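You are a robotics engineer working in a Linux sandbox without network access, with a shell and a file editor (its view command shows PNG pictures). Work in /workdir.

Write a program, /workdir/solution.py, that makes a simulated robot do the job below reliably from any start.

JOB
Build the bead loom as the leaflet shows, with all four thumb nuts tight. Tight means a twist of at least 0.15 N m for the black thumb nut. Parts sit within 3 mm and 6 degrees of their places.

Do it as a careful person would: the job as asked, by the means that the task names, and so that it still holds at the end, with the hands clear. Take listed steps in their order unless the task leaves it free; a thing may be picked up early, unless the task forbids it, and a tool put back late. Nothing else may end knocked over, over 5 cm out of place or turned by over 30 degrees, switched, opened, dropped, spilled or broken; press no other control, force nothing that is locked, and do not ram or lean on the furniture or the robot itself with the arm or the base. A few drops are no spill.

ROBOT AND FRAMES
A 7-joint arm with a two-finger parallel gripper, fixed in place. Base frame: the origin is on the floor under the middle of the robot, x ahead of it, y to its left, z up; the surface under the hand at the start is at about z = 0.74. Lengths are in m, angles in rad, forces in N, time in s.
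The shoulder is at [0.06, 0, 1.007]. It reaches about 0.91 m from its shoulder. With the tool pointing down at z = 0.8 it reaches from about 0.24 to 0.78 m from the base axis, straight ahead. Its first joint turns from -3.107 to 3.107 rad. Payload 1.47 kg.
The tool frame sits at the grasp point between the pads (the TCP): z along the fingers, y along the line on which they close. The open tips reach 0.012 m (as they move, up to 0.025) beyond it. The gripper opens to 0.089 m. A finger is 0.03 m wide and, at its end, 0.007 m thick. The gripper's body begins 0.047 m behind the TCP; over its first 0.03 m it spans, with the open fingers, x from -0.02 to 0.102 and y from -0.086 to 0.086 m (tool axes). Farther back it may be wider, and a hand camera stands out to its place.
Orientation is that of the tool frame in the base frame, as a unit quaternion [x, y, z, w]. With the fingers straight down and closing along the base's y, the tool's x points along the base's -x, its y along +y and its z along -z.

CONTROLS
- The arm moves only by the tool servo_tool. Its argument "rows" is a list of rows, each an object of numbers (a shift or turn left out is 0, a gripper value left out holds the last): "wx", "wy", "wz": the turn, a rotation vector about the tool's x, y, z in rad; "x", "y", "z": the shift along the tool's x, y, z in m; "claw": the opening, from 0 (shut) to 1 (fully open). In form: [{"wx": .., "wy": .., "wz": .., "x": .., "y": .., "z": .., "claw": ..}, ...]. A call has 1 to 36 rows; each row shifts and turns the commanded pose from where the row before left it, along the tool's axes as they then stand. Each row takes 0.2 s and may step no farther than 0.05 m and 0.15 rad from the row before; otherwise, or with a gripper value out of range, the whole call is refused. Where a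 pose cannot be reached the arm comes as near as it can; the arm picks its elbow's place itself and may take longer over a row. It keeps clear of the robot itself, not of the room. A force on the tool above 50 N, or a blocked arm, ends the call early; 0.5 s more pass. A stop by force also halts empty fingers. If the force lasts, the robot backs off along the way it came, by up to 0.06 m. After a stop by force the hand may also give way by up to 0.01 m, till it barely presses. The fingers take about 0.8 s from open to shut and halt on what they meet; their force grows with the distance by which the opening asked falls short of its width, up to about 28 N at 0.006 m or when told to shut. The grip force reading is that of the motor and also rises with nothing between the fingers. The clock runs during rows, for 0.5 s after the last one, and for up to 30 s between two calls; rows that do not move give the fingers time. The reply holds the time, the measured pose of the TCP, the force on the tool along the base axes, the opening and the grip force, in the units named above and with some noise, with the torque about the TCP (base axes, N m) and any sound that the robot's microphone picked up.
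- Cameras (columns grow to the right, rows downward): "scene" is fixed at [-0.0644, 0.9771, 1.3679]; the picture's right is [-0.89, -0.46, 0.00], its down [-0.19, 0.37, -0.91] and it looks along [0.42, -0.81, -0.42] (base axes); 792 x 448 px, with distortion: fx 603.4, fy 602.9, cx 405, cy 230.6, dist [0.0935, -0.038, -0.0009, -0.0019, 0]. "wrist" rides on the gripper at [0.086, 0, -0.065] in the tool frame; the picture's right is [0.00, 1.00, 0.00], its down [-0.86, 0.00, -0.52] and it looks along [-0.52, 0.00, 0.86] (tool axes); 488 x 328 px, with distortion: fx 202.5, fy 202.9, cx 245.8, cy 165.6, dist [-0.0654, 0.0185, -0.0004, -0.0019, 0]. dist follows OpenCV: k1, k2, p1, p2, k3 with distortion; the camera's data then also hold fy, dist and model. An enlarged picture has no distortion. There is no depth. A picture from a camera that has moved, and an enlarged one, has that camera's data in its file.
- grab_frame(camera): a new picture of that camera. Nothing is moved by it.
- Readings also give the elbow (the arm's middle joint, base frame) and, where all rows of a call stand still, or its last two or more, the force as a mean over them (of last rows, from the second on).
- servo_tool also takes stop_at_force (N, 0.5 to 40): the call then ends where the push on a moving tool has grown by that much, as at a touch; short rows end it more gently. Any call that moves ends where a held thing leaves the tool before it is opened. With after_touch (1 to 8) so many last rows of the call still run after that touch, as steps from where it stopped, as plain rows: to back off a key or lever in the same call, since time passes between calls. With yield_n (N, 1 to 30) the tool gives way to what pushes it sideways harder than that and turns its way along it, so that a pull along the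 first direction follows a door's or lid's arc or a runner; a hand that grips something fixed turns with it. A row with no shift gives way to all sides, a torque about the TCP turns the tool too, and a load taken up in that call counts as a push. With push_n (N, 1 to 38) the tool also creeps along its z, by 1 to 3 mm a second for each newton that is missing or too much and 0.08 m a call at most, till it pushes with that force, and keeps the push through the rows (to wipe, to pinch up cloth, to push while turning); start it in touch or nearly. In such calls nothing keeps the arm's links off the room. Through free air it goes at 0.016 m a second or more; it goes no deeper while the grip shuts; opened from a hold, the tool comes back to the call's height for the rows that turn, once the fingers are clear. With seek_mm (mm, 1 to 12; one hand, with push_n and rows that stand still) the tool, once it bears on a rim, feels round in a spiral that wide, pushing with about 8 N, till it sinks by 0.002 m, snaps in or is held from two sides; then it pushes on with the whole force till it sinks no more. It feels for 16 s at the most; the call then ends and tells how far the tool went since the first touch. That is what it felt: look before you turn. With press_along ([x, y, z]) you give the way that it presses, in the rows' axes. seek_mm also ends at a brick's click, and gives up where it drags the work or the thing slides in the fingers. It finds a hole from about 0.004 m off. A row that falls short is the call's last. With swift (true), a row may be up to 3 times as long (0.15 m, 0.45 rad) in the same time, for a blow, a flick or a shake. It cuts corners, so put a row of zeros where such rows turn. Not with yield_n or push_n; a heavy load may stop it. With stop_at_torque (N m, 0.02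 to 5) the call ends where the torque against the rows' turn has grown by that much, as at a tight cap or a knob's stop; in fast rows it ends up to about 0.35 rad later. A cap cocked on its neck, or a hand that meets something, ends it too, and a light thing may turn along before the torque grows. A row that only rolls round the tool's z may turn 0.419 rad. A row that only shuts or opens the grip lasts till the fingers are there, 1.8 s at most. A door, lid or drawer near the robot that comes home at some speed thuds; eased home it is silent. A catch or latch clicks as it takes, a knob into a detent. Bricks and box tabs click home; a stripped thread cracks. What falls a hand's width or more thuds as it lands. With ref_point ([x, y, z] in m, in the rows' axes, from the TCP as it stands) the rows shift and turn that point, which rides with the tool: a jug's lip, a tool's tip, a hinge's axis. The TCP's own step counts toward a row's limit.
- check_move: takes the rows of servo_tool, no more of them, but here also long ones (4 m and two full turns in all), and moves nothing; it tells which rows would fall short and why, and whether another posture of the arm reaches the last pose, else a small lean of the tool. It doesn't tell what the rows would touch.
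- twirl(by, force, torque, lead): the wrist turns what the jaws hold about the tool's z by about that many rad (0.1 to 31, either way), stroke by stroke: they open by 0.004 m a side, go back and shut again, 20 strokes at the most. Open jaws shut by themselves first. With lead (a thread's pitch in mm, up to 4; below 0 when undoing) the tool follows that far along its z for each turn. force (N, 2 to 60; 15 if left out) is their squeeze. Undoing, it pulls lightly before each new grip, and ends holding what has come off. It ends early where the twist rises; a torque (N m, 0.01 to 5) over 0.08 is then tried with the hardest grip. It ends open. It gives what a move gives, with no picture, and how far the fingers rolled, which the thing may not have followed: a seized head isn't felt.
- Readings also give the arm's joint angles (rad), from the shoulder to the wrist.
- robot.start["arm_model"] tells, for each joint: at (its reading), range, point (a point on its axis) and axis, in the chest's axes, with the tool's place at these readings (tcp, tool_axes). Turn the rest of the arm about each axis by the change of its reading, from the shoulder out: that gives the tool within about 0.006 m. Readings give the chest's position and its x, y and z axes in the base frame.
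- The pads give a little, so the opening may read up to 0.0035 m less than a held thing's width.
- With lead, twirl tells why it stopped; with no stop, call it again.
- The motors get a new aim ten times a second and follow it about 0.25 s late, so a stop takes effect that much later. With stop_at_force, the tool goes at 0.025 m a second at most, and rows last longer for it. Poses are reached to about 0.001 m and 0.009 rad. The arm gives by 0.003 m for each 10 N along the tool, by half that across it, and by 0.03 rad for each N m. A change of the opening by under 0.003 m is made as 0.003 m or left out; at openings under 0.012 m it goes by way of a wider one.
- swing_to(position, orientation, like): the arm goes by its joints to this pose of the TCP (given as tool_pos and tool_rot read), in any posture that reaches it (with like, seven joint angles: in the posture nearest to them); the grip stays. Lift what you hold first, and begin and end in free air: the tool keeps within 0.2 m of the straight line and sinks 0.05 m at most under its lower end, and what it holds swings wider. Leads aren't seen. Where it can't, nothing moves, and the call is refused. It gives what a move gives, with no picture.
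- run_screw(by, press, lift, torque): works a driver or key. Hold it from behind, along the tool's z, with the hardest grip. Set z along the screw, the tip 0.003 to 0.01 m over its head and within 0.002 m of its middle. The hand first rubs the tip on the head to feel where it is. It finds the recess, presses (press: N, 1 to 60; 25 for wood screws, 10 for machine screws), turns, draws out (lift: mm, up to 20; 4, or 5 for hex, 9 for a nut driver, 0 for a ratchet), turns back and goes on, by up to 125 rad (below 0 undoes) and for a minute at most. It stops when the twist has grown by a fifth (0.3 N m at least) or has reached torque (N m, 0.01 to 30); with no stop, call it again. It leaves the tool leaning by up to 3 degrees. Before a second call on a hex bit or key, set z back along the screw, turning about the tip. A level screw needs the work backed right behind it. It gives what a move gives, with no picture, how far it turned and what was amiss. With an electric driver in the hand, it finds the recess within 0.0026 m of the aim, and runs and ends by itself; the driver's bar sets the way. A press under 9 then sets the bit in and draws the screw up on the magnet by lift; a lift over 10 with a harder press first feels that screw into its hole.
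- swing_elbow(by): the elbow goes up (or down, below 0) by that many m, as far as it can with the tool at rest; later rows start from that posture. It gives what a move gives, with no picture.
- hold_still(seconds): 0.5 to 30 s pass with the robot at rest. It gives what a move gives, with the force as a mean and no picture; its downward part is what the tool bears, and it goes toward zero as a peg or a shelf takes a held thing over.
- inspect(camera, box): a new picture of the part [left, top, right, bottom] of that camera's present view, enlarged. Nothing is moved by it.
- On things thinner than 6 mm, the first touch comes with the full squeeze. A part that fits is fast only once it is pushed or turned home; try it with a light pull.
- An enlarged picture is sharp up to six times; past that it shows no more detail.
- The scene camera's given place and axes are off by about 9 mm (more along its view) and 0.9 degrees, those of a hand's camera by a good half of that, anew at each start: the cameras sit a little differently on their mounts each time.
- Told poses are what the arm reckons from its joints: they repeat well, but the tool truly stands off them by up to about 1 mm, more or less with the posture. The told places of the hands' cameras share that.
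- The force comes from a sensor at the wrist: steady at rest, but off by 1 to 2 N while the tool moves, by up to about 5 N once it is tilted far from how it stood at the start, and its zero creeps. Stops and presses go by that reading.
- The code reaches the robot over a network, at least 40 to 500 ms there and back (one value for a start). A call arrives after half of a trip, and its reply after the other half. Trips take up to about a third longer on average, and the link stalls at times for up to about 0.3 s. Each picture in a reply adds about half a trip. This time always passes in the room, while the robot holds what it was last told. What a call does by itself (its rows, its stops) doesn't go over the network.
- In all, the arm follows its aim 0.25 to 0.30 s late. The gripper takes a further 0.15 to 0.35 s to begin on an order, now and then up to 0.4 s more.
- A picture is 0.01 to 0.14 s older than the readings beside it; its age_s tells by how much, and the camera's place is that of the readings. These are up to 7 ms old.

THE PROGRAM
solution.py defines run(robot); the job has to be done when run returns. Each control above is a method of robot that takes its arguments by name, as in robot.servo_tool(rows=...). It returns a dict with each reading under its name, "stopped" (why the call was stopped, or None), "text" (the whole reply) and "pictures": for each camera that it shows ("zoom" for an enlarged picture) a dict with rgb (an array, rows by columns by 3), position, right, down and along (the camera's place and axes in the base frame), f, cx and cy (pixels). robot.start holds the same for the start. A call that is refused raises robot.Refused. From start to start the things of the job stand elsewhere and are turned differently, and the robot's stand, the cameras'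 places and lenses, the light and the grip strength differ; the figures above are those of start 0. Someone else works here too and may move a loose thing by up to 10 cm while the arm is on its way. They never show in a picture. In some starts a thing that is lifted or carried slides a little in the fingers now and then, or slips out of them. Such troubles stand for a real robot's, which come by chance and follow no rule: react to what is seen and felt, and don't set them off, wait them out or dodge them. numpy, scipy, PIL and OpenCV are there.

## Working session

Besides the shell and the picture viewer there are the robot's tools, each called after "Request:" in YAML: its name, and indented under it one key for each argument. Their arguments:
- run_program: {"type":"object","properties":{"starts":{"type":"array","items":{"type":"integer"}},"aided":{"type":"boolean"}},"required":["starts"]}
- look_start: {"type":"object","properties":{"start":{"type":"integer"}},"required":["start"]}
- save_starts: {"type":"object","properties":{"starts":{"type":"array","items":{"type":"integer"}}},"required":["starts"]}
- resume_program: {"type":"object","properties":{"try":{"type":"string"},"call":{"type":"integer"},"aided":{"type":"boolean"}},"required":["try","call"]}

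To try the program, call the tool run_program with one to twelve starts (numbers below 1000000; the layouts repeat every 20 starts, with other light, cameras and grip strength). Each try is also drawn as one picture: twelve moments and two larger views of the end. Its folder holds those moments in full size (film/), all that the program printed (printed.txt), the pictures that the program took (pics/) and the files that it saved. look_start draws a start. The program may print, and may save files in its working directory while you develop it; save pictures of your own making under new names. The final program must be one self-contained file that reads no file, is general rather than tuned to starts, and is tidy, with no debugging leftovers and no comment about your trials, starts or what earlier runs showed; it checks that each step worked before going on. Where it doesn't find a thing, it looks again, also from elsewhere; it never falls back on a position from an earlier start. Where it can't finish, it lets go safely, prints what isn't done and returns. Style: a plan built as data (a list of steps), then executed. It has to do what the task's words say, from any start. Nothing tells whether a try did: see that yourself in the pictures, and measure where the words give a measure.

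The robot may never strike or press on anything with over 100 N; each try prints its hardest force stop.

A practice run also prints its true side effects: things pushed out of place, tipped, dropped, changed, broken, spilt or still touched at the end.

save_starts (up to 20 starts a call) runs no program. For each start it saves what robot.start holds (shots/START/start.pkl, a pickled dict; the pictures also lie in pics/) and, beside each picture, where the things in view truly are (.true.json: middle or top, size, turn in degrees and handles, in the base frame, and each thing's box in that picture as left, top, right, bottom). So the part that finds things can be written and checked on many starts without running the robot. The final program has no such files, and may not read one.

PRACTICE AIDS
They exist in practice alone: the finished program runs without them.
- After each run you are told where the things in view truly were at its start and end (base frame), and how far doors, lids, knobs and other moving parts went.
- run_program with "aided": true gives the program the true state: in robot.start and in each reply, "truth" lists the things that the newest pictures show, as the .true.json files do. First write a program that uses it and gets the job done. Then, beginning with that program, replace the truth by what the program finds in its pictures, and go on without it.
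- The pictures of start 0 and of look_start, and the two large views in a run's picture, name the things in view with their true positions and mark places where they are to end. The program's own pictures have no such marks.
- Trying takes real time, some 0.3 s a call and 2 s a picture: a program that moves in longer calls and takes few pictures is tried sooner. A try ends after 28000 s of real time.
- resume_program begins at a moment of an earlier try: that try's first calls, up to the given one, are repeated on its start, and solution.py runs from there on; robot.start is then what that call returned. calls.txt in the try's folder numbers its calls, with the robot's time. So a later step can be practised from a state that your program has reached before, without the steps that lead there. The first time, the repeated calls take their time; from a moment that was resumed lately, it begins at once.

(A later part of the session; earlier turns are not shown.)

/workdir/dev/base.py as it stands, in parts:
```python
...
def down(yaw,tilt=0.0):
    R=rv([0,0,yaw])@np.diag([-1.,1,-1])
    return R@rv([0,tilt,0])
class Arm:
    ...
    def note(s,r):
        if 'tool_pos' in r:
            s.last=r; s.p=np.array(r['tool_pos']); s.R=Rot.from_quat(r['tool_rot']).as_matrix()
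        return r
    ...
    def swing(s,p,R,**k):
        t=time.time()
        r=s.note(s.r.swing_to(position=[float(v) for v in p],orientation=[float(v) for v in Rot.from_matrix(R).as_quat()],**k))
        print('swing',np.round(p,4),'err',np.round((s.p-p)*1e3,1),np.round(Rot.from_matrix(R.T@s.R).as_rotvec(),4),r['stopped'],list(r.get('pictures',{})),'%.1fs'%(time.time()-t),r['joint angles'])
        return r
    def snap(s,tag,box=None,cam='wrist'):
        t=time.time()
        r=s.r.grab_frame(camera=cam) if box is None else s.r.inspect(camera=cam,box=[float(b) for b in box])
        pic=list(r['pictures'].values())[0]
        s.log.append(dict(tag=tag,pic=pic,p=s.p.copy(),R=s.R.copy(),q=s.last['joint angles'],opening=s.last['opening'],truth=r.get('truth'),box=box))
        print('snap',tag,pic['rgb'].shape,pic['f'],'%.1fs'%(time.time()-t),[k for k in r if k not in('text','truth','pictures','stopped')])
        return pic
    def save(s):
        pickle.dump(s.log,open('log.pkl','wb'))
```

```bash
cd /workdir; cat >> dev/base.py <<'E'
CAM=np.array([0.086,0,-0.065]); CAX=np.array([[0,1,0],[-0.8559,0,-0.5172],[-0.5172,0,0.8559]]).T
def view_pose(target,yaw,dist,tilt=0.0,off=0.0):
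    R=down(yaw,tilt); al=R@CAX@np.array([0,np.sin(off),np.cos(off)])
    return np.array(target)-al*dist-R@CAM,R
def zbox(a,target,zoom):
    c=a.p+a.R@CAM; v=(a.R@CAX).T@(np.array(target)-c)
    u=245.8+202.5*v[0]/v[2]; w=165.6+202.9*v[1]/v[2]
    hw,hh=244/zoom,164/zoom
    u=np.clip(u,hw,488-hw); w=np.clip(w,hh,328-hh)
    return [u-hw,w-hh,u+hw,w+hh]
E
cat > dev/e1.py <<'E'
def run(robot):
    a=Arm(robot)
    bed=np.array([0.526,-0.124,0.756]); y=np.radians(-94); ex=np.array([np.cos(y),np.sin(y),0]); ey=np.array([-np.sin(y),np.cos(y),0])
    for yaw in (0.5,1.57,-1.57,2.6):
        p,R=view_pose(bed,yaw,0.30,0.0,-0.3)
        try: a.swing(p,R)
        except robot.Refused as e: print(e); continue
        robot.hold_still(seconds=0.5)
        a.snap('bed')
        for s in(-1,1):
            a.snap('bedend',zbox(a,bed+s*0.13*ex+[0,0,.02],2.5))
        a.snap('bedmid',zbox(a,bed,2.5))
    T=robot.start['truth']
    for i in (2,3,4,5,6,15):
        c=np.array(T[i]['centre'])
        for yaw,tilt in ((1.0,0.0),(2.4,-0.3),(-1.6,0.3)):
            p,R=view_pose(c,yaw,0.20,tilt,-0.1)
            try: a.swing(p,R)
            except robot.Refused as e: print(e); continue
            robot.hold_still(seconds=0.5)
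            a.snap(T[i]['name'],zbox(a,c,2.6 if i in(3,4) else 4))
    a.swing([0.45,-0.1,0.95],down(1.57))
    for cl in (1,0.5,0.2,0):
        a.note(robot.servo_tool(rows=[dict(claw=cl)]))
        a.snap('hand'); a.snap('handz',[150,170,340,328])
        c=robot.start['pictures']['scene']; v=np.array([c['right'],c['down'],c['along']])@(a.p+[0,0,0.05]-c['position'])
        u=c['cx']+c['f']*v[0]/v[2]; w=c['cy']+c['f']*v[1]/v[2]
        a.snap('hands',[u-80,w-45,u+80,w+45],'scene')
    a.swing([0.45,-0.1,0.95],down(0.4))
    for cl in (0,1):
        a.note(robot.servo_tool(rows=[dict(claw=cl)]))
        a.snap('hands',[u-80,w-45,u+80,w+45],'scene')
    a.save()
E
cat dev/base.py dev/e1.py > solution.py
```

```text
(no output)
```

Request:
run_program:
  starts: [0]
  aided: true

```text
start 0: the program ran to its end; ended at 149 s after 100 calls; force stops 0; side effects: none; picture: runs/006_start0/film.png
truly, at the start (base frame, m): loom bed middle [0.526, -0.124, 0.773], turned -94.0 degrees; loom post middle [0.423, 0.25, 0.767], turned -90.0 degrees; loom post middle [0.366, 0.028, 0.762], turned -35.0 degrees; warp roller middle [0.484, 0.24, 0.755], turned -180.0 degrees; red warp comb middle [0.553, 0.225, 0.776], turned 0.0 degrees; reel pin middle [0.553, 0.14, 0.774], turned -90.0 degrees; red thread reel middle [0.426, 0.136, 0.76], turned -162.0 degrees; loom post middle [0.401, -0.415, 0.767], turned 170.0 degrees; loom post middle [0.415, -0.504, 0.767], turned -178.0 degrees; warp roller middle [0.485, -0.4, 0.755], turned -180.0 degrees; red warp comb middle [0.553, -0.415, 0.776], turned 0.0 degrees; reel pin middle [0.553, -0.5, 0.774], turned -90.0 degrees; white thread reel middle [0.358, -0.263, 0.755], turned -91.0 degrees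; black thumb nut middle [0.38, 0.281, 0.753], turned -104.0 degrees; black thumb nut middle [0.366, 0.168, 0.753], turned 136.0 degrees; black thumb nut middle [0.357, -0.466, 0.753], turned -163.0 degrees
truly, at the end (base frame, m): loom bed middle [0.526, -0.124, 0.773], turned -94.0 degrees; loom post middle [0.423, 0.25, 0.767], turned -90.0 degrees; loom post middle [0.366, 0.028, 0.762], turned -35.0 degrees; warp roller middle [0.484, 0.24, 0.755], turned -180.0 degrees; red warp comb middle [0.553, 0.225, 0.776], turned 0.0 degrees; reel pin middle [0.553, 0.14, 0.774], turned -90.0 degrees; red thread reel middle [0.426, 0.136, 0.76], turned -162.0 degrees; loom post middle [0.401, -0.415, 0.767], turned 170.0 degrees; loom post middle [0.415, -0.504, 0.767], turned -178.0 degrees; warp roller middle [0.485, -0.4, 0.755], turned -180.0 degrees; red warp comb middle [0.553, -0.415, 0.776], turned 0.0 degrees; reel pin middle [0.553, -0.5, 0.774], turned -90.0 degrees; white thread reel middle [0.358, -0.263, 0.755], turned -91.0 degrees; black thumb nut middle [0.38, 0.281, 0.753], turned -104.0 degrees; black thumb nut middle [0.366, 0.168, 0.753], turned 136.0 degrees; black thumb nut middle [0.357, -0.466, 0.753], turned -163.0 degrees
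511 0.113  0.8705] err [ 0.2  0.8 -0.2] [-0.0038 -0.0024 -0.0022] None [] 2.7s [-0.597, 0.091, 0.777, 2.246, 0.202, 1.026, 0.799]
snap red thread reel (327, 488, 3) 800.8 1.1s ['3.95 times; it has an f, cx and cy of its own']
swing [0.425  0.1017 0.8704] err [ 0.   0.4 -0.1] [-0.0044  0.0011  0.0016] None [] 3.4s [0.796, -0.234, -0.651, 2.58, 0.239, 0.703, -1.566]
snap red thread reel (327, 488, 3) 800.8 1.5s ['3.95 times; it has an f, cx and cy of its own']
swing [ 0.3571 -0.4659  0.8687] err [ 0.  -0.3 -0.5] [ 0.0037 -0.0026  0.0029] None [] 3.5s [-0.435, 0.457, -0.648, 1.833, 0.337, 0.96, 0.915]
snap black thumb nut (327, 488, 3) 800.8 1.9s ['3.95 times; it has an f, cx and cy of its own']
swing [ 0.3821 -0.489   0.8635] err [-0.6 -0.   0.5] [ 0.0029 -0.0009 -0.0051] None [] 1.9s [-1.152, 0.771, 0.298, 1.218, -0.251, 1.482, -0.106]
snap black thumb nut (327, 488, 3) 800.2 1.0s ['3.95 times; it has an f, cx and cy of its own']
swing [ 0.356  -0.5003  0.8634] err [-0.4 -0.2  0.2] [-0.0011  0.0038 -0.0008] None [] 3.2s [-1.632, 0.88, 0.85, 1.302, -0.431, 1.452, -2.354]
snap black thumb nut (327, 488, 3) 800.8 0.9s ['3.95 times; it has an f, cx and cy of its own']
swing [ 0.45 -0.1   0.95] err [-0.5 -0.4 -0.4] [-0.     -0.0028  0.002 ] None [] 3.8s [-1.766, -0.89, 1.211, 2.243, 0.834, 1.395, 0.646]
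snap hand (328, 488, 3) 202.5 1.2s ['taken']
snap handz (327, 488, 3) 399.6 1.1s ['1.97 times; it has an f, cx and cy of its own']
snap hands (447, 792, 3) 2992.0 1.4s ['4.96 times; it has an f, cx and cy of its own']
snap hand (328, 488, 3) 202.5 1.1s ['taken']
snap handz (327, 488, 3) 399.6 1.0s ['1.97 times; it has an f, cx and cy of its own']
snap hands (447, 792, 3) 2992.0 1.4s ['4.96 times; it has an f, cx and cy of its own']
snap hand (328, 488, 3) 202.5 1.6s ['taken']
snap handz (327, 488, 3) 399.6 0.9s ['1.97 times; it has an f, cx and cy of its own']
snap hands (447, 792, 3) 2992.0 1.3s ['4.96 times; it has an f, cx and cy of its own']
snap hand (328, 488, 3) 202.5 1.2s ['taken']
snap handz (327, 488, 3) 399.6 1.2s ['1.97 times; it has an f, cx and cy of its own']
snap hands (447, 792, 3) 2992.0 1.4s ['4.96 times; it has an f, cx and cy of its own']
swing [ 0.45 -0.1   0.95] err [-0.5 -0.2  0. ] [0.0035 0.0028 0.0013] None [] 2.7s [-1.843, -1.056, 1.197, 2.227, 0.946, 1.518, 1.733]
snap hands (447, 792, 3) 2992.0 1.3s ['4.96 times; it has an f, cx and cy of its own']
snap hands (447, 792, 3) 2992.0 1.4s ['4.96 times; it has an f, cx and cy of its own']
```

```bash
cd /workdir; d=$(ls -d runs/* | tail -1); echo $d; grep -v ^snap $d/printed.txt | cut -c1-200; cat > dev/mont.py <<'E'
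import sys,pickle,numpy as np
from PIL import Image, ImageDraw
def montage(ims,path,cols=4,labels=None):
    w=max(i.shape[1] for i in ims);h=max(i.shape[0] for i in ims)
    W=Image.new('RGB',(w*cols,h*((len(ims)+cols-1)//cols)))
    d=ImageDraw.Draw(W)
    for i,im in enumerate(ims):
        W.paste(Image.fromarray(im),((i%cols)*w,(i//cols)*h))
        if labels: d.text(((i%cols)*w+3,(i//cols)*h+2),str(labels[i]),fill=(255,255,0),stroke_width=1,stroke_fill=(0,0,0))
    W.save(path)
E
python3 - <<E
import sys; sys.path.insert(0,'dev')
from mont import *
L=pickle.load(open('$d/log.pkl','rb'))
def m(f,path,cols):
    I=[i for i,l in enumerate(L) if f(l['tag'])]
    montage([L[i]['pic']['rgb'] for i in I],path,cols,I)
m(lambda t:t.startswith('bed'),'pics/m1.png',4)
m(lambda t:not t.startswith('bed') and not t.startswith('hand'),'pics/m2.png',3)
m(lambda t:t in('hand','handz'),'pics/m3.png',4)
m(lambda t:t in('hands',),'pics/m4.png',2)
E
```

```text
runs/006_start0
swing [ 0.538  -0.1175  0.9822] err [ 0.7  0.3 -0.2] [-0.0063  0.0005  0.0008] None [] 1.5s [-2.096, -0.771, 1.468, 1.859, 0.777, 1.442, 1.841]
swing [ 0.526  -0.1103  0.9822] err [ 0.1  0.2 -0.5] [ 0.      0.     -0.0008] None [] 2.7s [-1.112, 0.035, 0.89, 1.974, -0.03, 1.147, 1.361]
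swing [ 0.526  -0.1377  0.9822] err [-0.1 -0.1  0.2] [0.0042 0.0014 0.0036] None [] 3.9s [-0.44, 0.047, 0.155, 1.941, -0.009, 1.157, -1.848]
swing [ 0.5143 -0.117   0.9822] err [0.1 0.3 0.1] [ 0.0019 -0.0005 -0.0012] None [] 3.0s [-0.38, -0.01, 0.127, 2.009, 0.003, 1.143, 0.286]
swing [0.3661 0.0281 0.8777] err [-0.4 -0.4  0.3] [-0.0002  0.0045  0.0011] None [] 2.6s [-0.604, -0.557, 0.705, 2.714, 0.442, 0.92, 1.885]
swing [0.3911 0.005  0.8725] err [ 0.2  0.2 -0. ] [ 0.0024 -0.0046  0.0014] None [] 2.5s [0.166, -0.145, -0.258, 2.461, 0.169, 1.066, 0.557]
swing [ 0.365  -0.0063  0.8724] err [-0.6  0.4 -0.6] [ 0.0035  0.0024 -0.0029] None [] 2.7s [1.038, -1.094, -1.239, 2.677, -0.791, 1.126, -1.061]
swing [0.4841 0.2401 0.8707] err [0.2 0.4 0.1] [-0.0018 -0.001  -0.0033] None [] 4.7s [1.698, 0.557, -1.304, 2.079, 0.649, 1.007, 2.192]
swing [0.5091 0.217  0.8655] err [0.3 0.1 0.8] [ 0.0025 -0.0027 -0.0031] None [] 2.4s [0.414, 0.316, -0.079, 1.93, 0.333, 1.065, 0.888]
swing [0.483  0.2057 0.8654] err [-0.6  0.6 -0.1] [ 0.0048  0.0009 -0.0027] None [] 3.5s [-0.998, 0.41, 1.382, 2.309, -0.204, 0.649, -1.044]
swing [0.5531 0.2251 0.8917] err [ 0.2 -0.2 -0.4] [-0.001   0.0018 -0.0016] None [] 4.0s [-1.634, -1.03, 1.634, 1.782, 1.047, 1.41, 1.929]
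swing [0.5781 0.202  0.8865] err [0.6 0.4 0.8] [ 0.0024  0.0018 -0.0012] None [] 2.2s [-2.054, -0.855, 1.957, 1.552, 0.963, 1.553, 0.511]
swing [0.552  0.1907 0.8864] err [-0.1  0.3 -0.4] [-0.0037  0.0041 -0.0026] None [] 3.0s [-0.846, 0.578, 1.236, 2.044, -0.358, 0.81, -1.005]
swing [0.5531 0.1401 0.8897] err [ 0.1 -0.3 -0.4] [-0.0026 -0.0037  0.0011] None [] 3.1s [-1.73, -1.386, 1.363, 1.885, 1.332, 1.707, 1.635]
swing [0.5781 0.117  0.8845] err [ 0.5 -0.1  0.2] [-0.0017  0.0013  0.002 ] None [] 2.0s [-2.196, -0.73, 2.053, 1.644, 0.812, 1.473, 0.412]
swing [0.552  0.1057 0.8844] err [-0.7  0.3 -0.9] [-0.0028 -0.0034  0.0004] None [] 2.5s [-1.087, 0.564, 1.302, 2.098, -0.337, 0.845, -1.169]
swing [0.4261 0.1361 0.8757] err [ 0.1  0.5 -0.5] [-0.0037  0.0026  0.0011] None [] 4.1s [-1.278, -1.309, 1.309, 2.353, 1.203, 1.567, 1.62]
swing [0.4511 0.113  0.8705] err [ 0.2  0.8 -0.2] [-0.0038 -0.0024 -0.0022] None [] 2.7s [-0.597, 0.091, 0.777, 2.246, 0.202, 1.026, 0.799]
swing [0.425  0.1017 0.8704] err [ 0.   0.4 -0.1] [-0.0044  0.0011  0.0016] None [] 3.4s [0.796, -0.234, -0.651, 2.58, 0.239, 0.703, -1.566]
swing [ 0.3571 -0.4659  0.8687] err [ 0.  -0.3 -0.5] [ 0.0037 -0.0026  0.0029] None [] 3.5s [-0.435, 0.457, -0.648, 1.833, 0.337, 0.96, 0.915]
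swing [ 0.3821 -0.489   0.8635] err [-0.6 -0.   0.5] [ 0.0029 -0.0009 -0.0051] None [] 1.9s [-1.152, 0.771, 0.298, 1.218, -0.251, 1.482, -0.106]
swing [ 0.356  -0.5003  0.8634] err [-0.4 -0.2  0.2] [-0.0011  0.0038 -0.0008] None [] 3.2s [-1.632, 0.88, 0.85, 1.302, -0.431, 1.452, -2.354]
swing [ 0.45 -0.1   0.95] err [-0.5 -0.4 -0.4] [-0.     -0.0028  0.002 ] None [] 3.8s [-1.766, -0.89, 1.211, 2.243, 0.834, 1.395, 0.646]
swing [ 0.45 -0.1   0.95] err [-0.5 -0.2  0. ] [0.0035 0.0028 0.0013] None [] 2.7s [-1.843, -1.056, 1.197, 2.227, 0.946, 1.518, 1.733]
```

View /workdir/pics/m1.png

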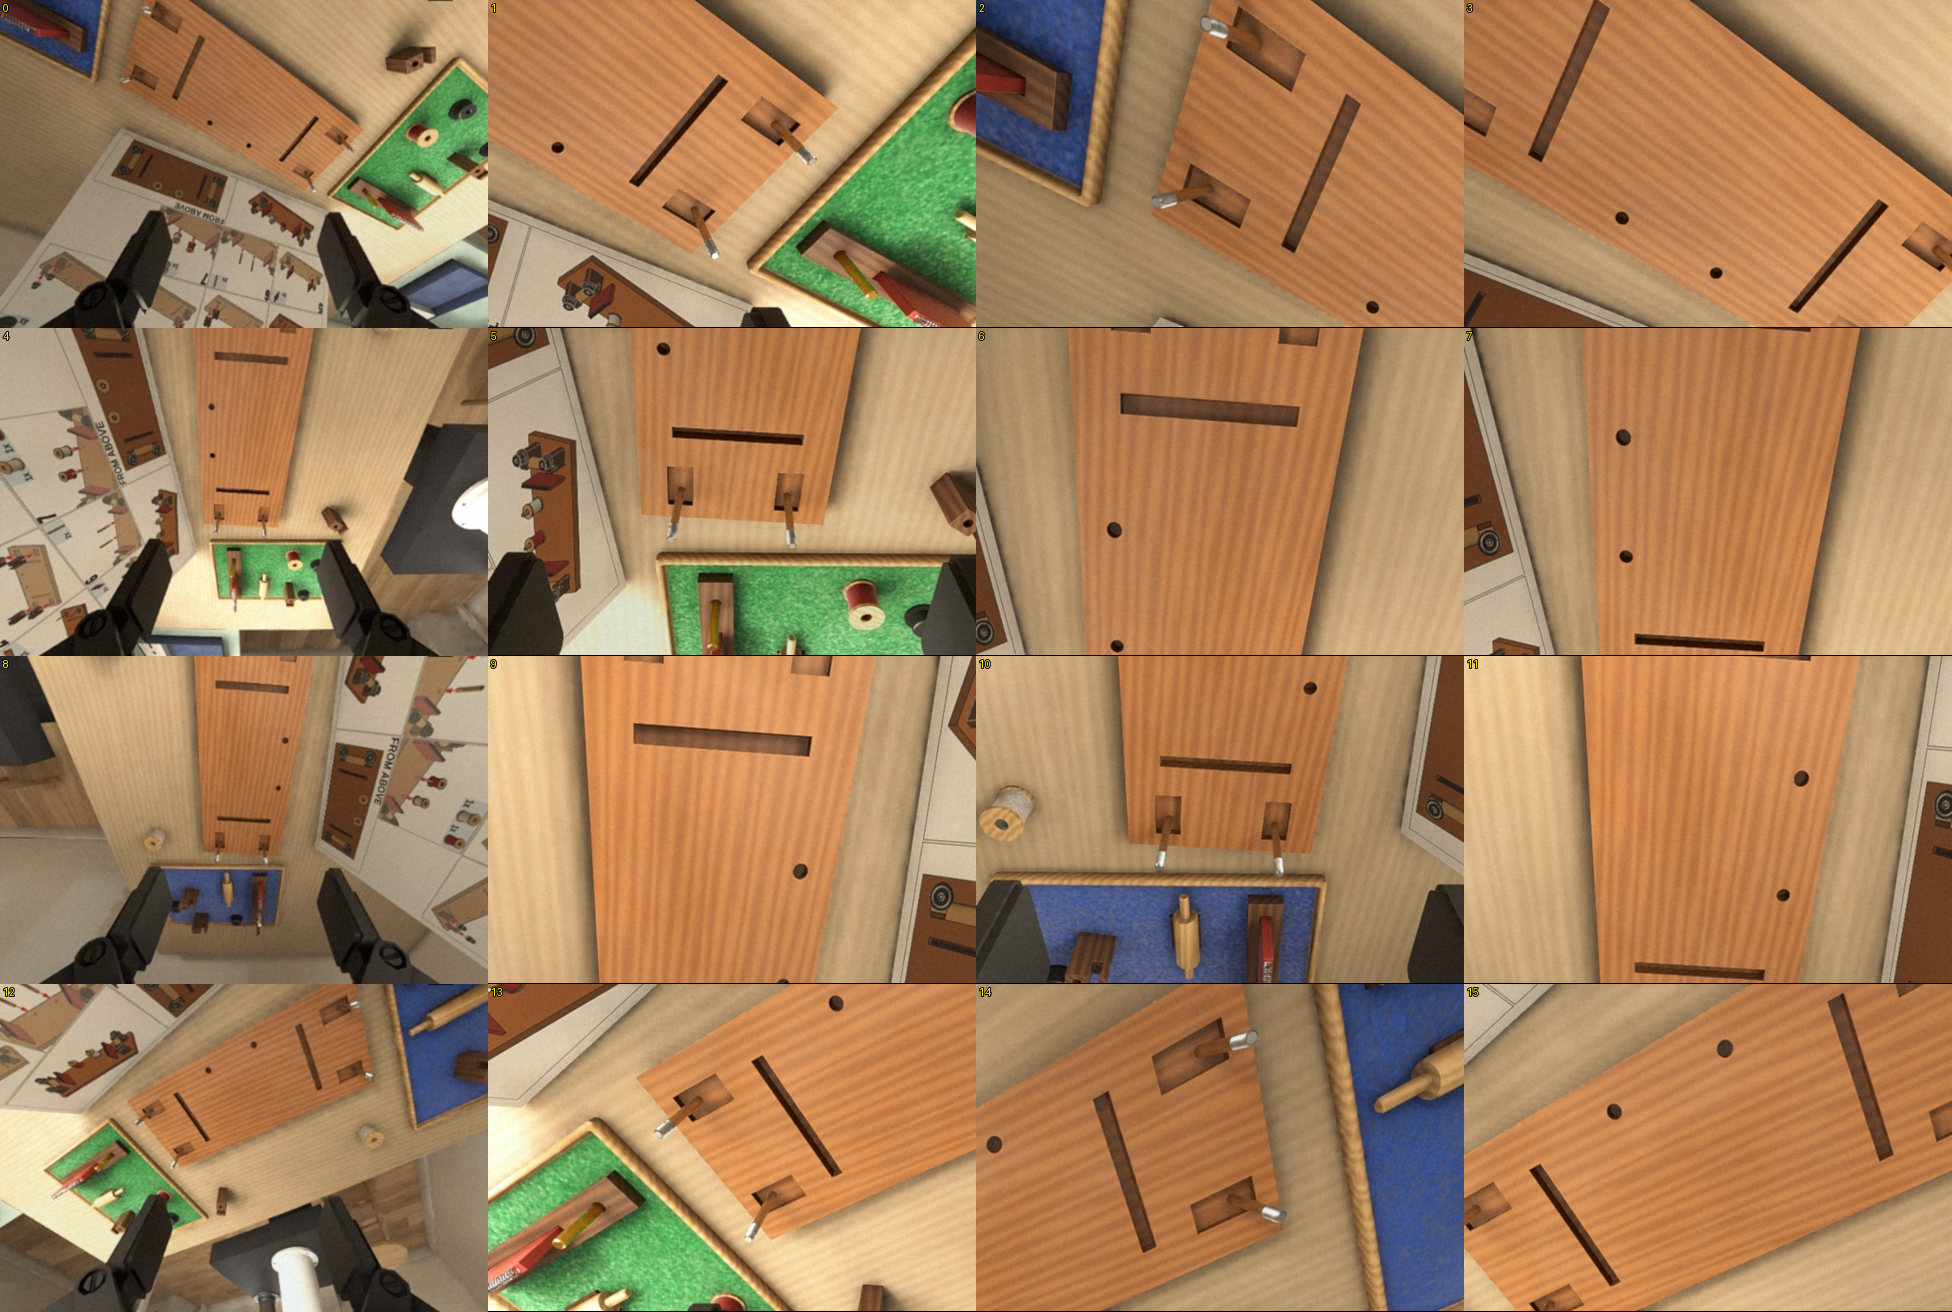

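View /workdir/pics/m2.png

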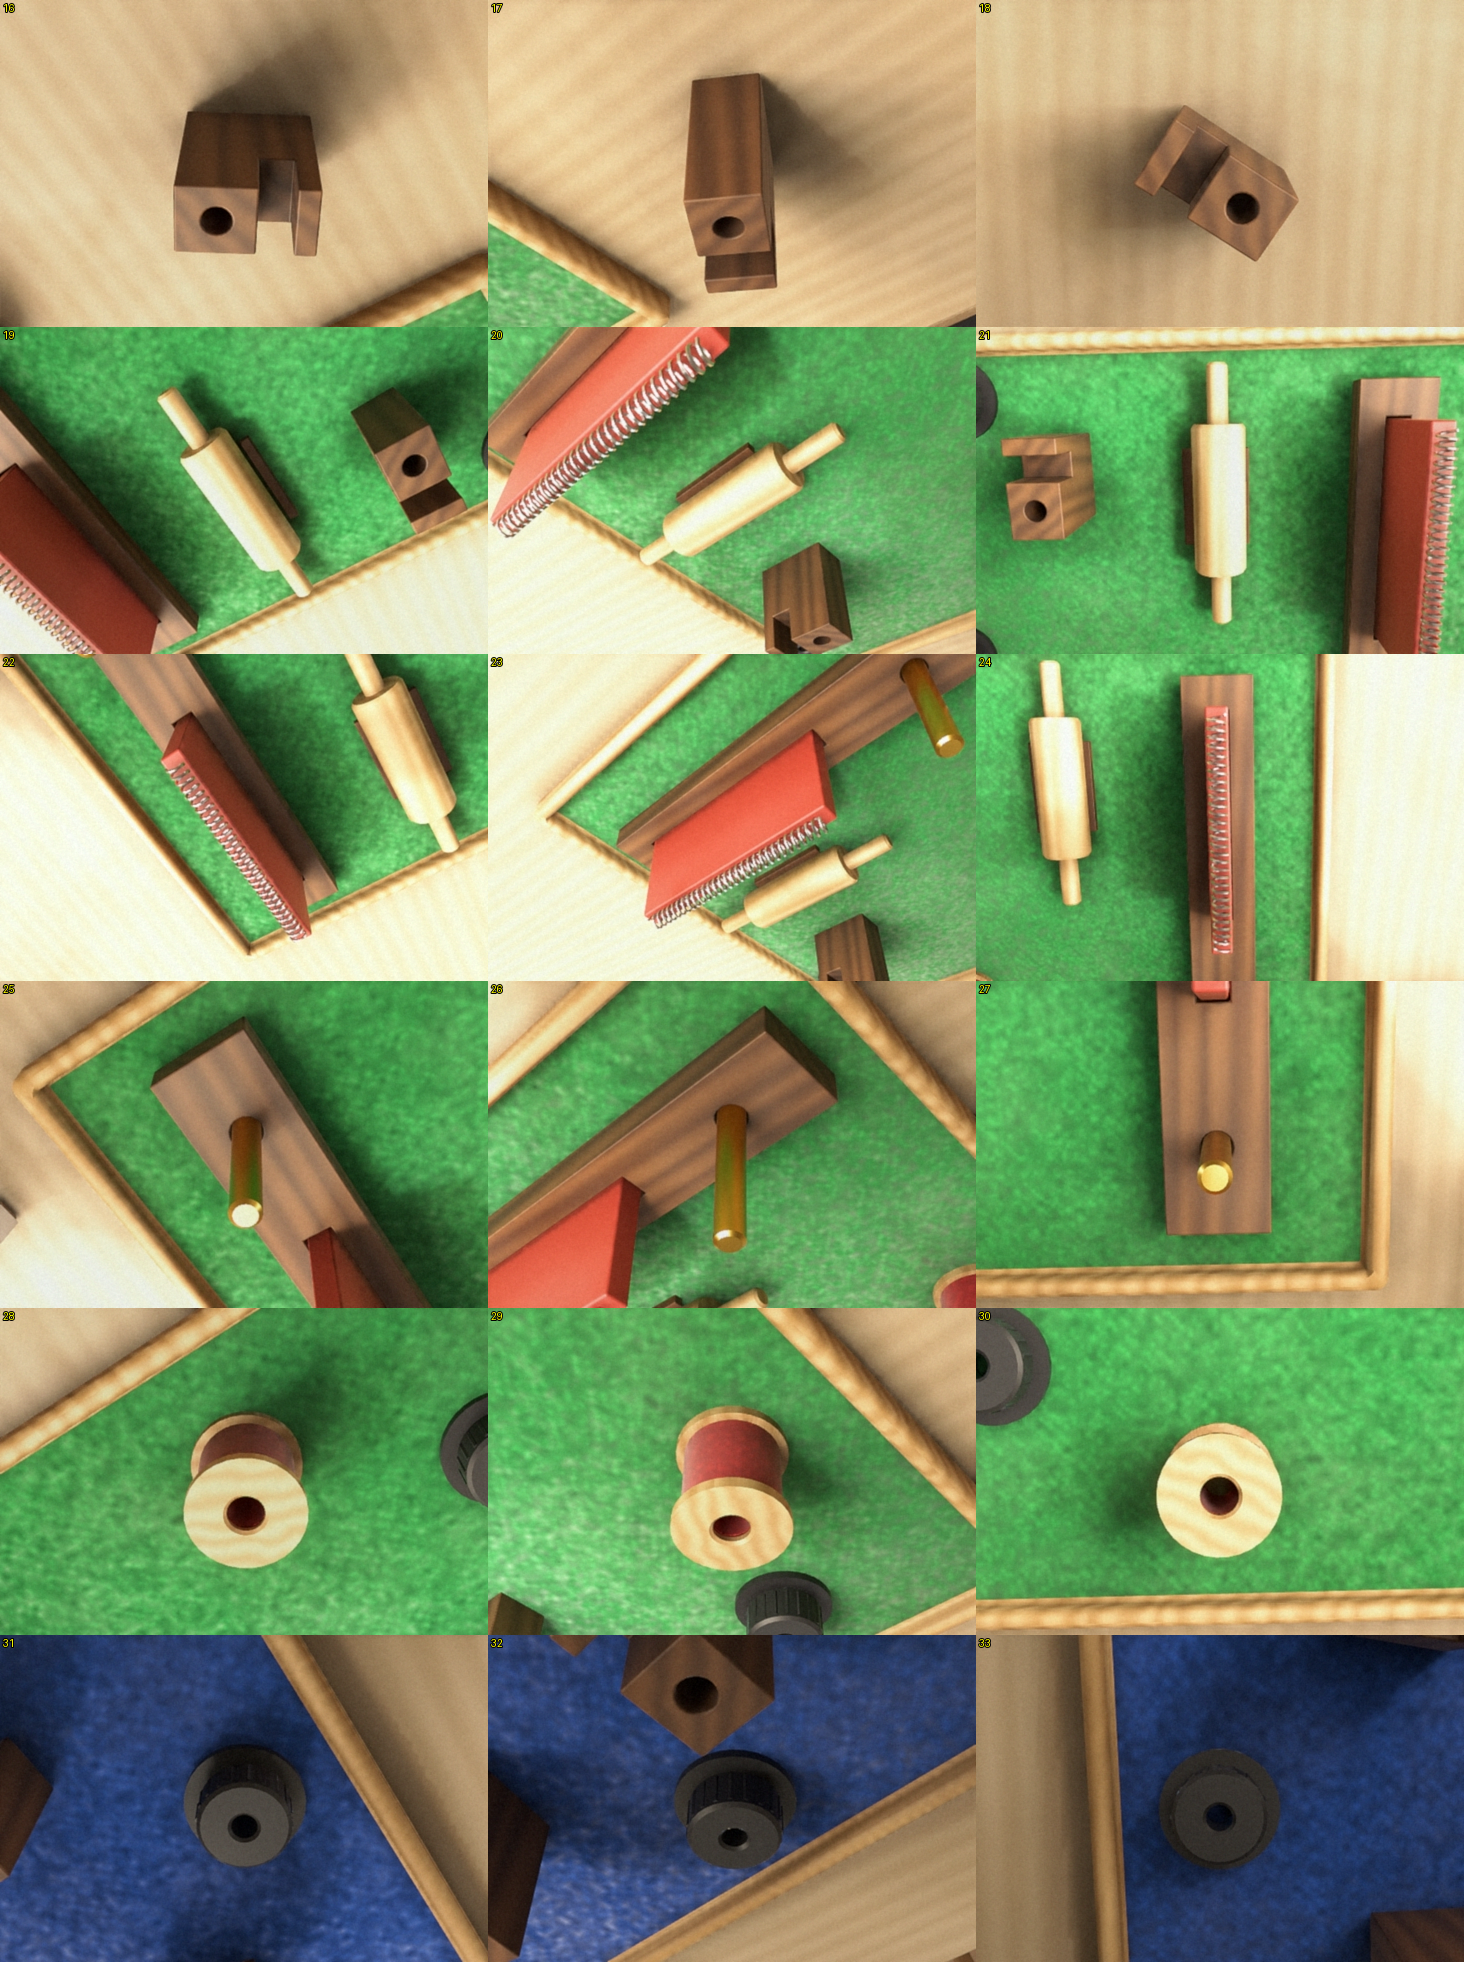

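View /workdir/pics/m3.png

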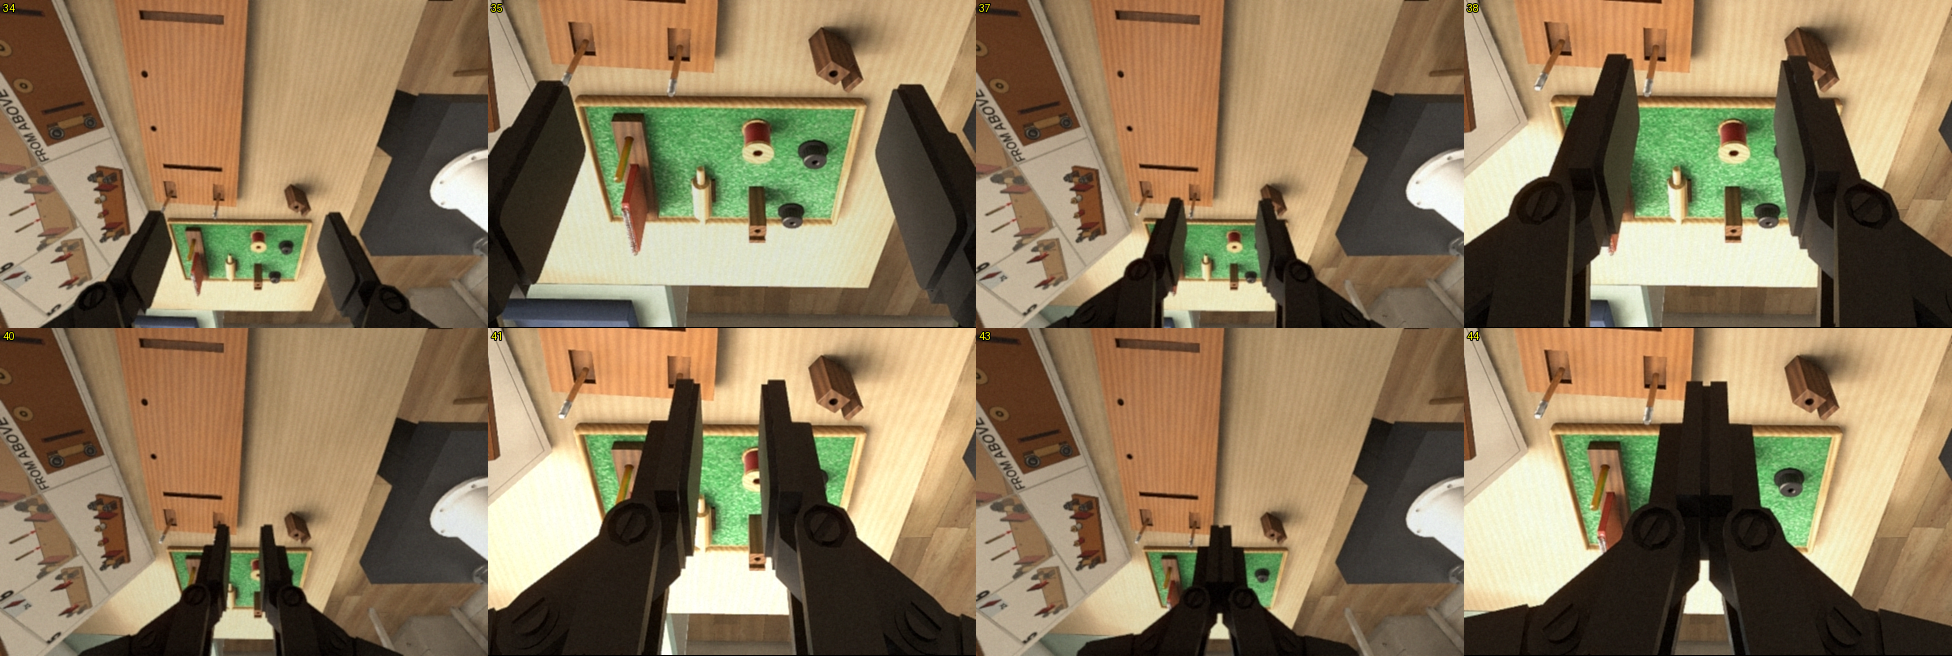

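View /workdir/pics/m4.png

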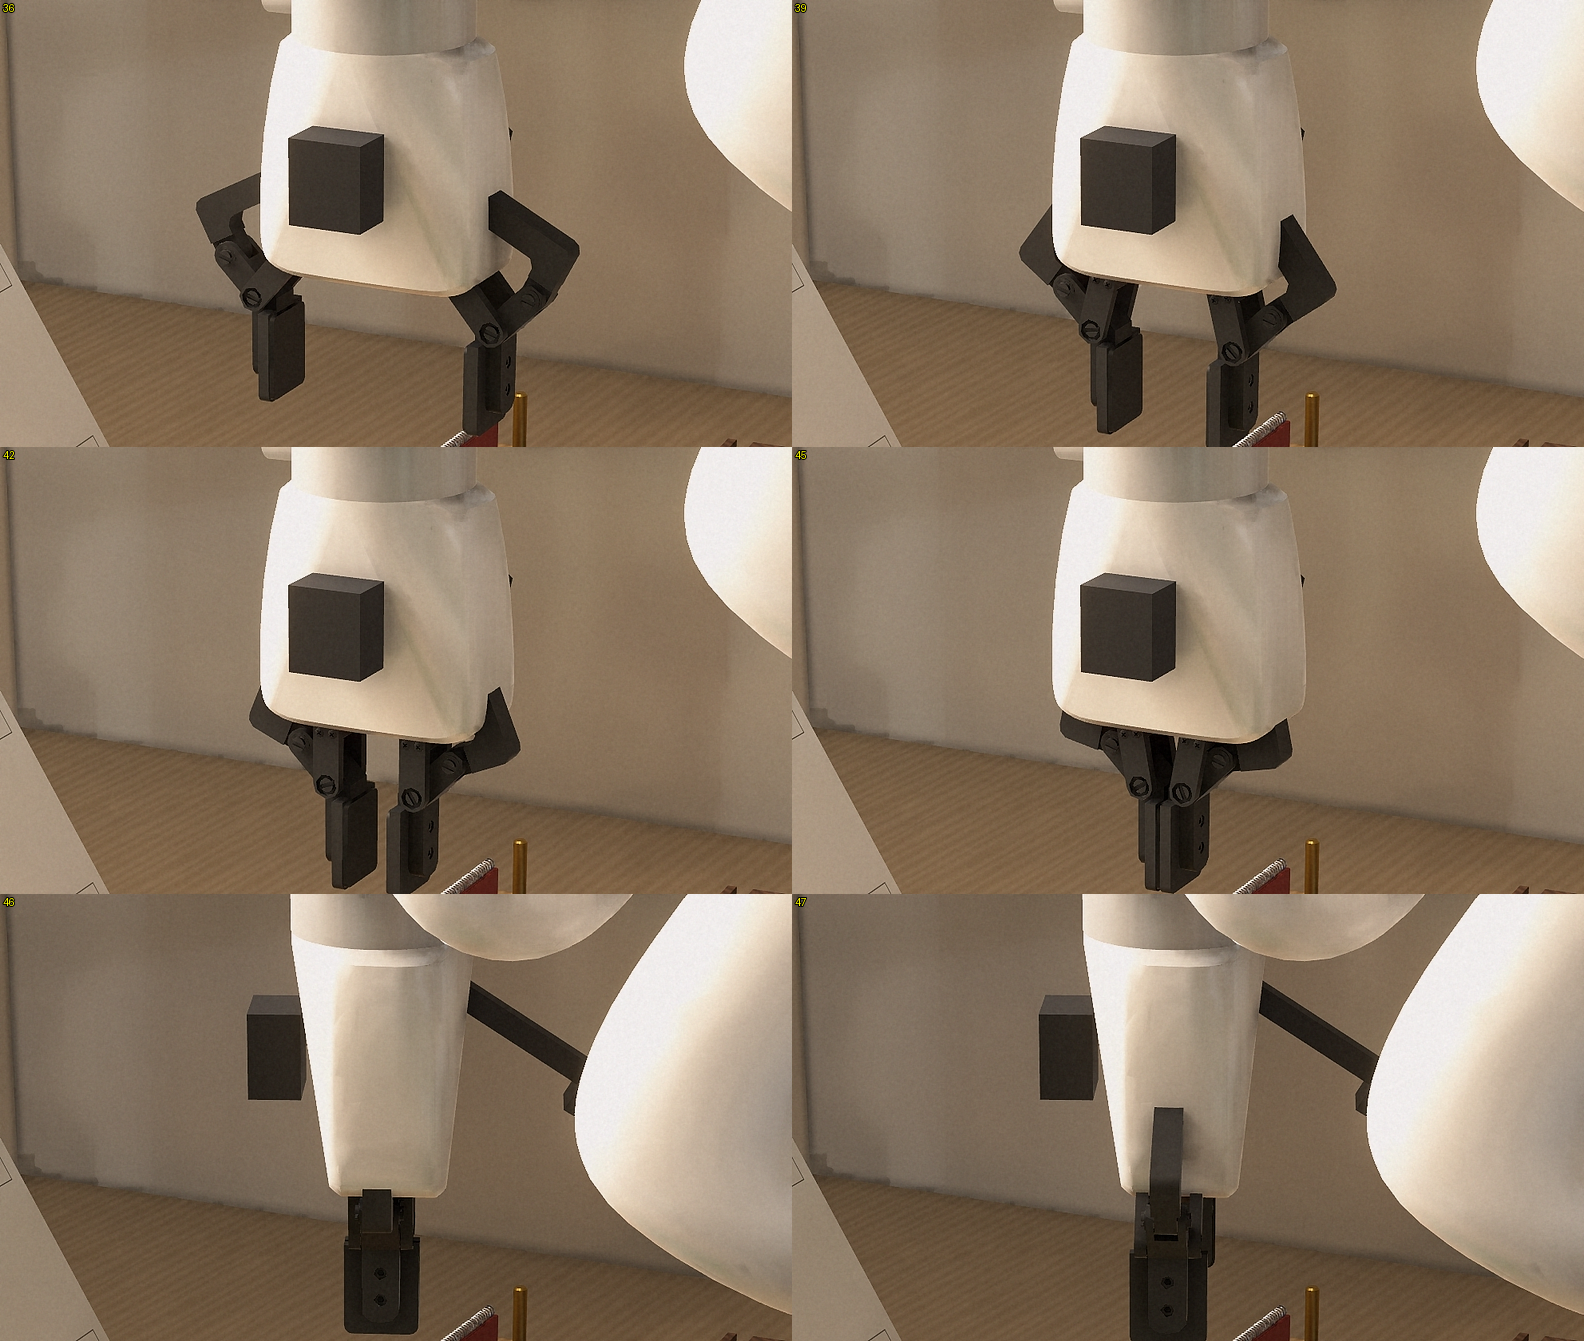

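```bash
cd /workdir; cat > dev/vis0.py <<'E'
import numpy as np, cv2
from scipy.spatial.transform import Rotation as Rot
MM=1e-3
def rv(v): return Rot.from_rotvec(v).as_matrix()
def rz(a): return rv([0,0,a])
class View:
    def __init__(s,pic):
        s.rgb=pic['rgb']; s.f=pic['f']; s.c=np.array([pic['cx'],pic['cy']])
        if 'dist' in pic:
            K=np.array([[pic['f'],0,pic['cx']],[0,pic['fy'],pic['cy']],[0,0,1]]); K2=K.copy(); K2[1,1]=pic['f']
            s.rgb=cv2.undistort(s.rgb,K,np.array(pic['dist']),None,K2)
        s.p0=np.array(pic['position']); s.R0=Rot.from_matrix(np.array([pic['right'],pic['down'],pic['along']]).T).as_matrix()
        s.img=cv2.GaussianBlur(np.log(s.rgb.astype(np.float32)+20),(0,0),0.8)
        s.set(np.zeros(6))
    def set(s,he):
        s.p=s.p0+s.R0@he[:3]; s.R=s.R0@rv(he[3:])
    def proj(s,X):
        Y=(X-s.p)@s.R
        return Y[...,:2]/Y[...,2:]*s.f+s.c
    def ray(s,u):
        return s.R@np.append((np.array(u)-s.c)/s.f,1)
    def plane(s,u,z):
        d=s.ray(u); return s.p+d*(z-s.p[2])/d[2]
class Shape:
    def __init__(s): s.P=[];s.T=[];s.tubes=[];s.boxes=[];s.cyls=[]
    def line(s,a,b,n=10):
        a,b=np.array(a,float)*MM,np.array(b,float)*MM
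        u=(np.arange(n)+1)[:,None]/(n+1)
        s.P.append(a+u*(b-a)); s.T.append(np.tile((b-a)/np.linalg.norm(b-a),(n,1)))
    def rect(s,x0,x1,y0,y1,z,n=10,m=None):
        c=[(x0,y0,z),(x1,y0,z),(x1,y1,z),(x0,y1,z)]
        for i in range(4): s.line(c[i],c[(i+1)%4],n if i%2==0 else (m or n))
    def ring(s,x,y,z,r,n=24):
        a=np.arange(n)*2*np.pi/n
        s.P.append(np.c_[x+r*np.cos(a),y+r*np.sin(a),z+0*a]*MM); s.T.append(np.c_[-np.sin(a),np.cos(a),0*a])
    def tube(s,x,y,z0,z1,r,n=8): s.tubes.append((x,y,z0,z1,r,n))
    def box(s,x0,x1,y0,y1,z0,z1): s.boxes.append(np.array([[x0,y0,z0],[x1,y1,z1]])*MM)
    def cyl(s,x,y,z0,z1,r): s.cyls.append(np.array([x,y,z0,z1,r])*MM)
    def points(s,eye):
        P,T=list(s.P),list(s.T)
        for x,y,z0,z1,r,n in s.tubes:
            d=eye[:2]/MM-[x,y]; a=np.arctan2(d[1],d[0]); b=np.arccos(min(1,r/np.linalg.norm(d)))
            z=z0+(np.arange(n)+1)/(n+1)*(z1-z0)
            for q in(a-b,a+b):
                P.append(np.c_[x+r*np.cos(q)+0*z,y+r*np.sin(q)+0*z,z]*MM); T.append(np.tile([0,0,1.],(n,1)))
        return np.vstack(P),np.vstack(T)
    def hides(s,P,eye,e=0.15*MM):
        D=eye-P; D=np.where(abs(D)<1e-9,1e-9,D); h=np.zeros(len(P),bool)
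        for lo,hi in s.boxes:
            a=(lo+e-P)/D;b=(hi-e-P)/D
            t0=np.minimum(a,b).max(1);t1=np.maximum(a,b).min(1)
            h|=(t1>np.maximum(t0,0))
        for x,y,z0,z1,r in s.cyls:
            O=P[:,:2]-[x,y];A=(D[:,:2]**2).sum(1);B=(O*D[:,:2]).sum(1);C=(O*O).sum(1)-(r-e)**2
            q=B*B-A*C;w=np.sqrt(np.maximum(q,0))
            a=(z0+e-P[:,2])/D[:,2];b=(z1-e-P[:,2])/D[:,2]
            t0=np.maximum((-B-w)/A,np.minimum(a,b));t1=np.minimum((-B+w)/A,np.maximum(a,b))
            h|=(q>0)&(t1>np.maximum(t0,0))
        return h
def search(v,X,T,L):
    u=v.proj(X);t=v.proj(X+T*1e-4)-u;t/=np.linalg.norm(t,axis=1)[:,None]+1e-12;n=np.c_[-t[:,1],t[:,0]]
    k=np.arange(-L-2,L+3)
    prof=0
    for o in(-1.5,0,1.5):
        q=(u[:,None]+k[None,:,None]*n[:,None]+o*t[:,None]).astype(np.float32)
        prof=prof+cv2.remap(v.img,q[...,0],q[...,1],cv2.INTER_LINEAR,borderMode=cv2.BORDER_REPLICATE)/3
    prof=np.exp(prof/2)
    g=np.linalg.norm(prof[:,2:]-prof[:,:-2],axis=2)/np.linalg.norm(prof[:,1:-1],axis=2).mean(1)[:,None]
    m=g[:,1:-1];pk=(m>=g[:,:-2])&(m>g[:,2:])
    sc=pk*m*np.exp(-0.5*(k[2:-2]/(0.6*L))**2)
    j=sc.argmax(1);i=np.arange(len(j))
    a,b,c=g[i,j],g[i,j+1],g[i,j+2]
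    d=k[2:-2][j]+0.5*(a-c)/np.minimum(a-2*b+c,-1e-9)
    h,w=v.img.shape[:2]
    ok=(sc[i,j]>0)&(b>0.025)&(u[:,0]>3)&(u[:,0]<w-4)&(u[:,1]>3)&(u[:,1]<h-4)
    return u+d[:,None]*n,n,ok
def devfit(build,dims,free,views,he,fit_he=False,Ls=(12,8,5,3,3,2,2),verbose=True):
    """build(dims)->(shape,R,t)"""
    dims=dict(dims);he=he.copy()
    for L in Ls:
        sh,R,t=build(dims);obs=[]
        for v in views:
            v.set(he);eye=R.T@(v.p-t);P,T=sh.points(eye);q,n,ok=search(v,P@R.T+t,T@R.T,L)
            obs.append((q,n,ok&~sh.hides(P,eye)))
        def res(x):
            d=dict(dims);d.update(zip(free,x[:len(free)]));h=x[len(free):]*1e-3 if fit_he else he
            sh,R,t=build(d);out=[]
            for v,(q,n,ok) in zip(views,obs):
                v.set(h);P,T=sh.points(R.T@(v.p-t));out.append(((v.proj(P@R.T+t)-q)*n).sum(1)[ok])
            return np.concatenate(out)
        from scipy.optimize import least_squares
        x0=np.r_[[dims[k] for k in free],he*1e3 if fit_he else []]
        r=least_squares(res,x0,loss='cauchy',f_scale=max(0.7,L/4),diff_step=None,max_nfev=8)
        dims.update(zip(free,r.x[:len(free)]))
        if fit_he: he=r.x[len(free):]*1e-3
    if verbose: print('n',len(r.fun),'med',np.median(abs(r.fun)).round(2),{k:round(float(dims[k]),2) for k in free},np.round(he*1e3,2))
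    for v in views: v.set(he)
    return dims,he
def overlay(v,sh,R,t,sc=2):
    im=cv2.resize(v.rgb,None,fx=sc,fy=sc,interpolation=cv2.INTER_CUBIC)
    eye=R.T@(v.p-t);P,T=sh.points(eye);P=P[~sh.hides(P,eye)]
    for u in v.proj(P@R.T+t):
        if abs(u).max()<5000: cv2.circle(im,tuple(np.round((u+.5)*sc-.5).astype(int)),1,(0,255,255),-1)
    return im
E
cat > dev/m1.py <<'E'
import sys,pickle; sys.path.insert(0,'dev')
from vis0 import *; from mont import *
L=pickle.load(open('runs/006_start0/log.pkl','rb'))
V=[View(l['pic']) for l in L[:16]]
def bed0(d):
    s=Shape(); s.rect(-170,170,-70,70,d['h'],40,16); s.box(-170,170,-70,70,0,d['h'])
    return s,rz(np.radians(d['yaw'])),np.array([d['x'],d['y'],740])*MM
d=dict(x=526,y=-124,yaw=-94,h=16)
d,he=devfit(bed0,d,['x','y','yaw','h'],V,np.zeros(6),True,Ls=(16,12,8,5,3,3))
s,R,t=bed0(d)
ims=[]
for i in (2,6,9,14,13,10):
    v=V[i]; X,Y=np.meshgrid(np.arange(-180,180,.4),np.arange(80,-80,-.4))
    u=v.proj(np.stack([X,Y,0*X+d['h']],-1)*MM@R.T+t).astype(np.float32)
    im=cv2.remap(v.rgb,u[...,0],u[...,1],cv2.INTER_CUBIC)
    im[::25,::25]=(0,255,255); im[::125,:][:,::3]=(0,255,255)
    ims.append(im)
montage(ims,'pics/m1.png',2)
E
python3 dev/m1.py
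```

```text
n 911 med 0.14 {'x': 526.0, 'y': -124.03, 'yaw': -97.03, 'h': 73.44} [  5.56  26.71 -54.87  -0.62 -36.14  42.82]
```

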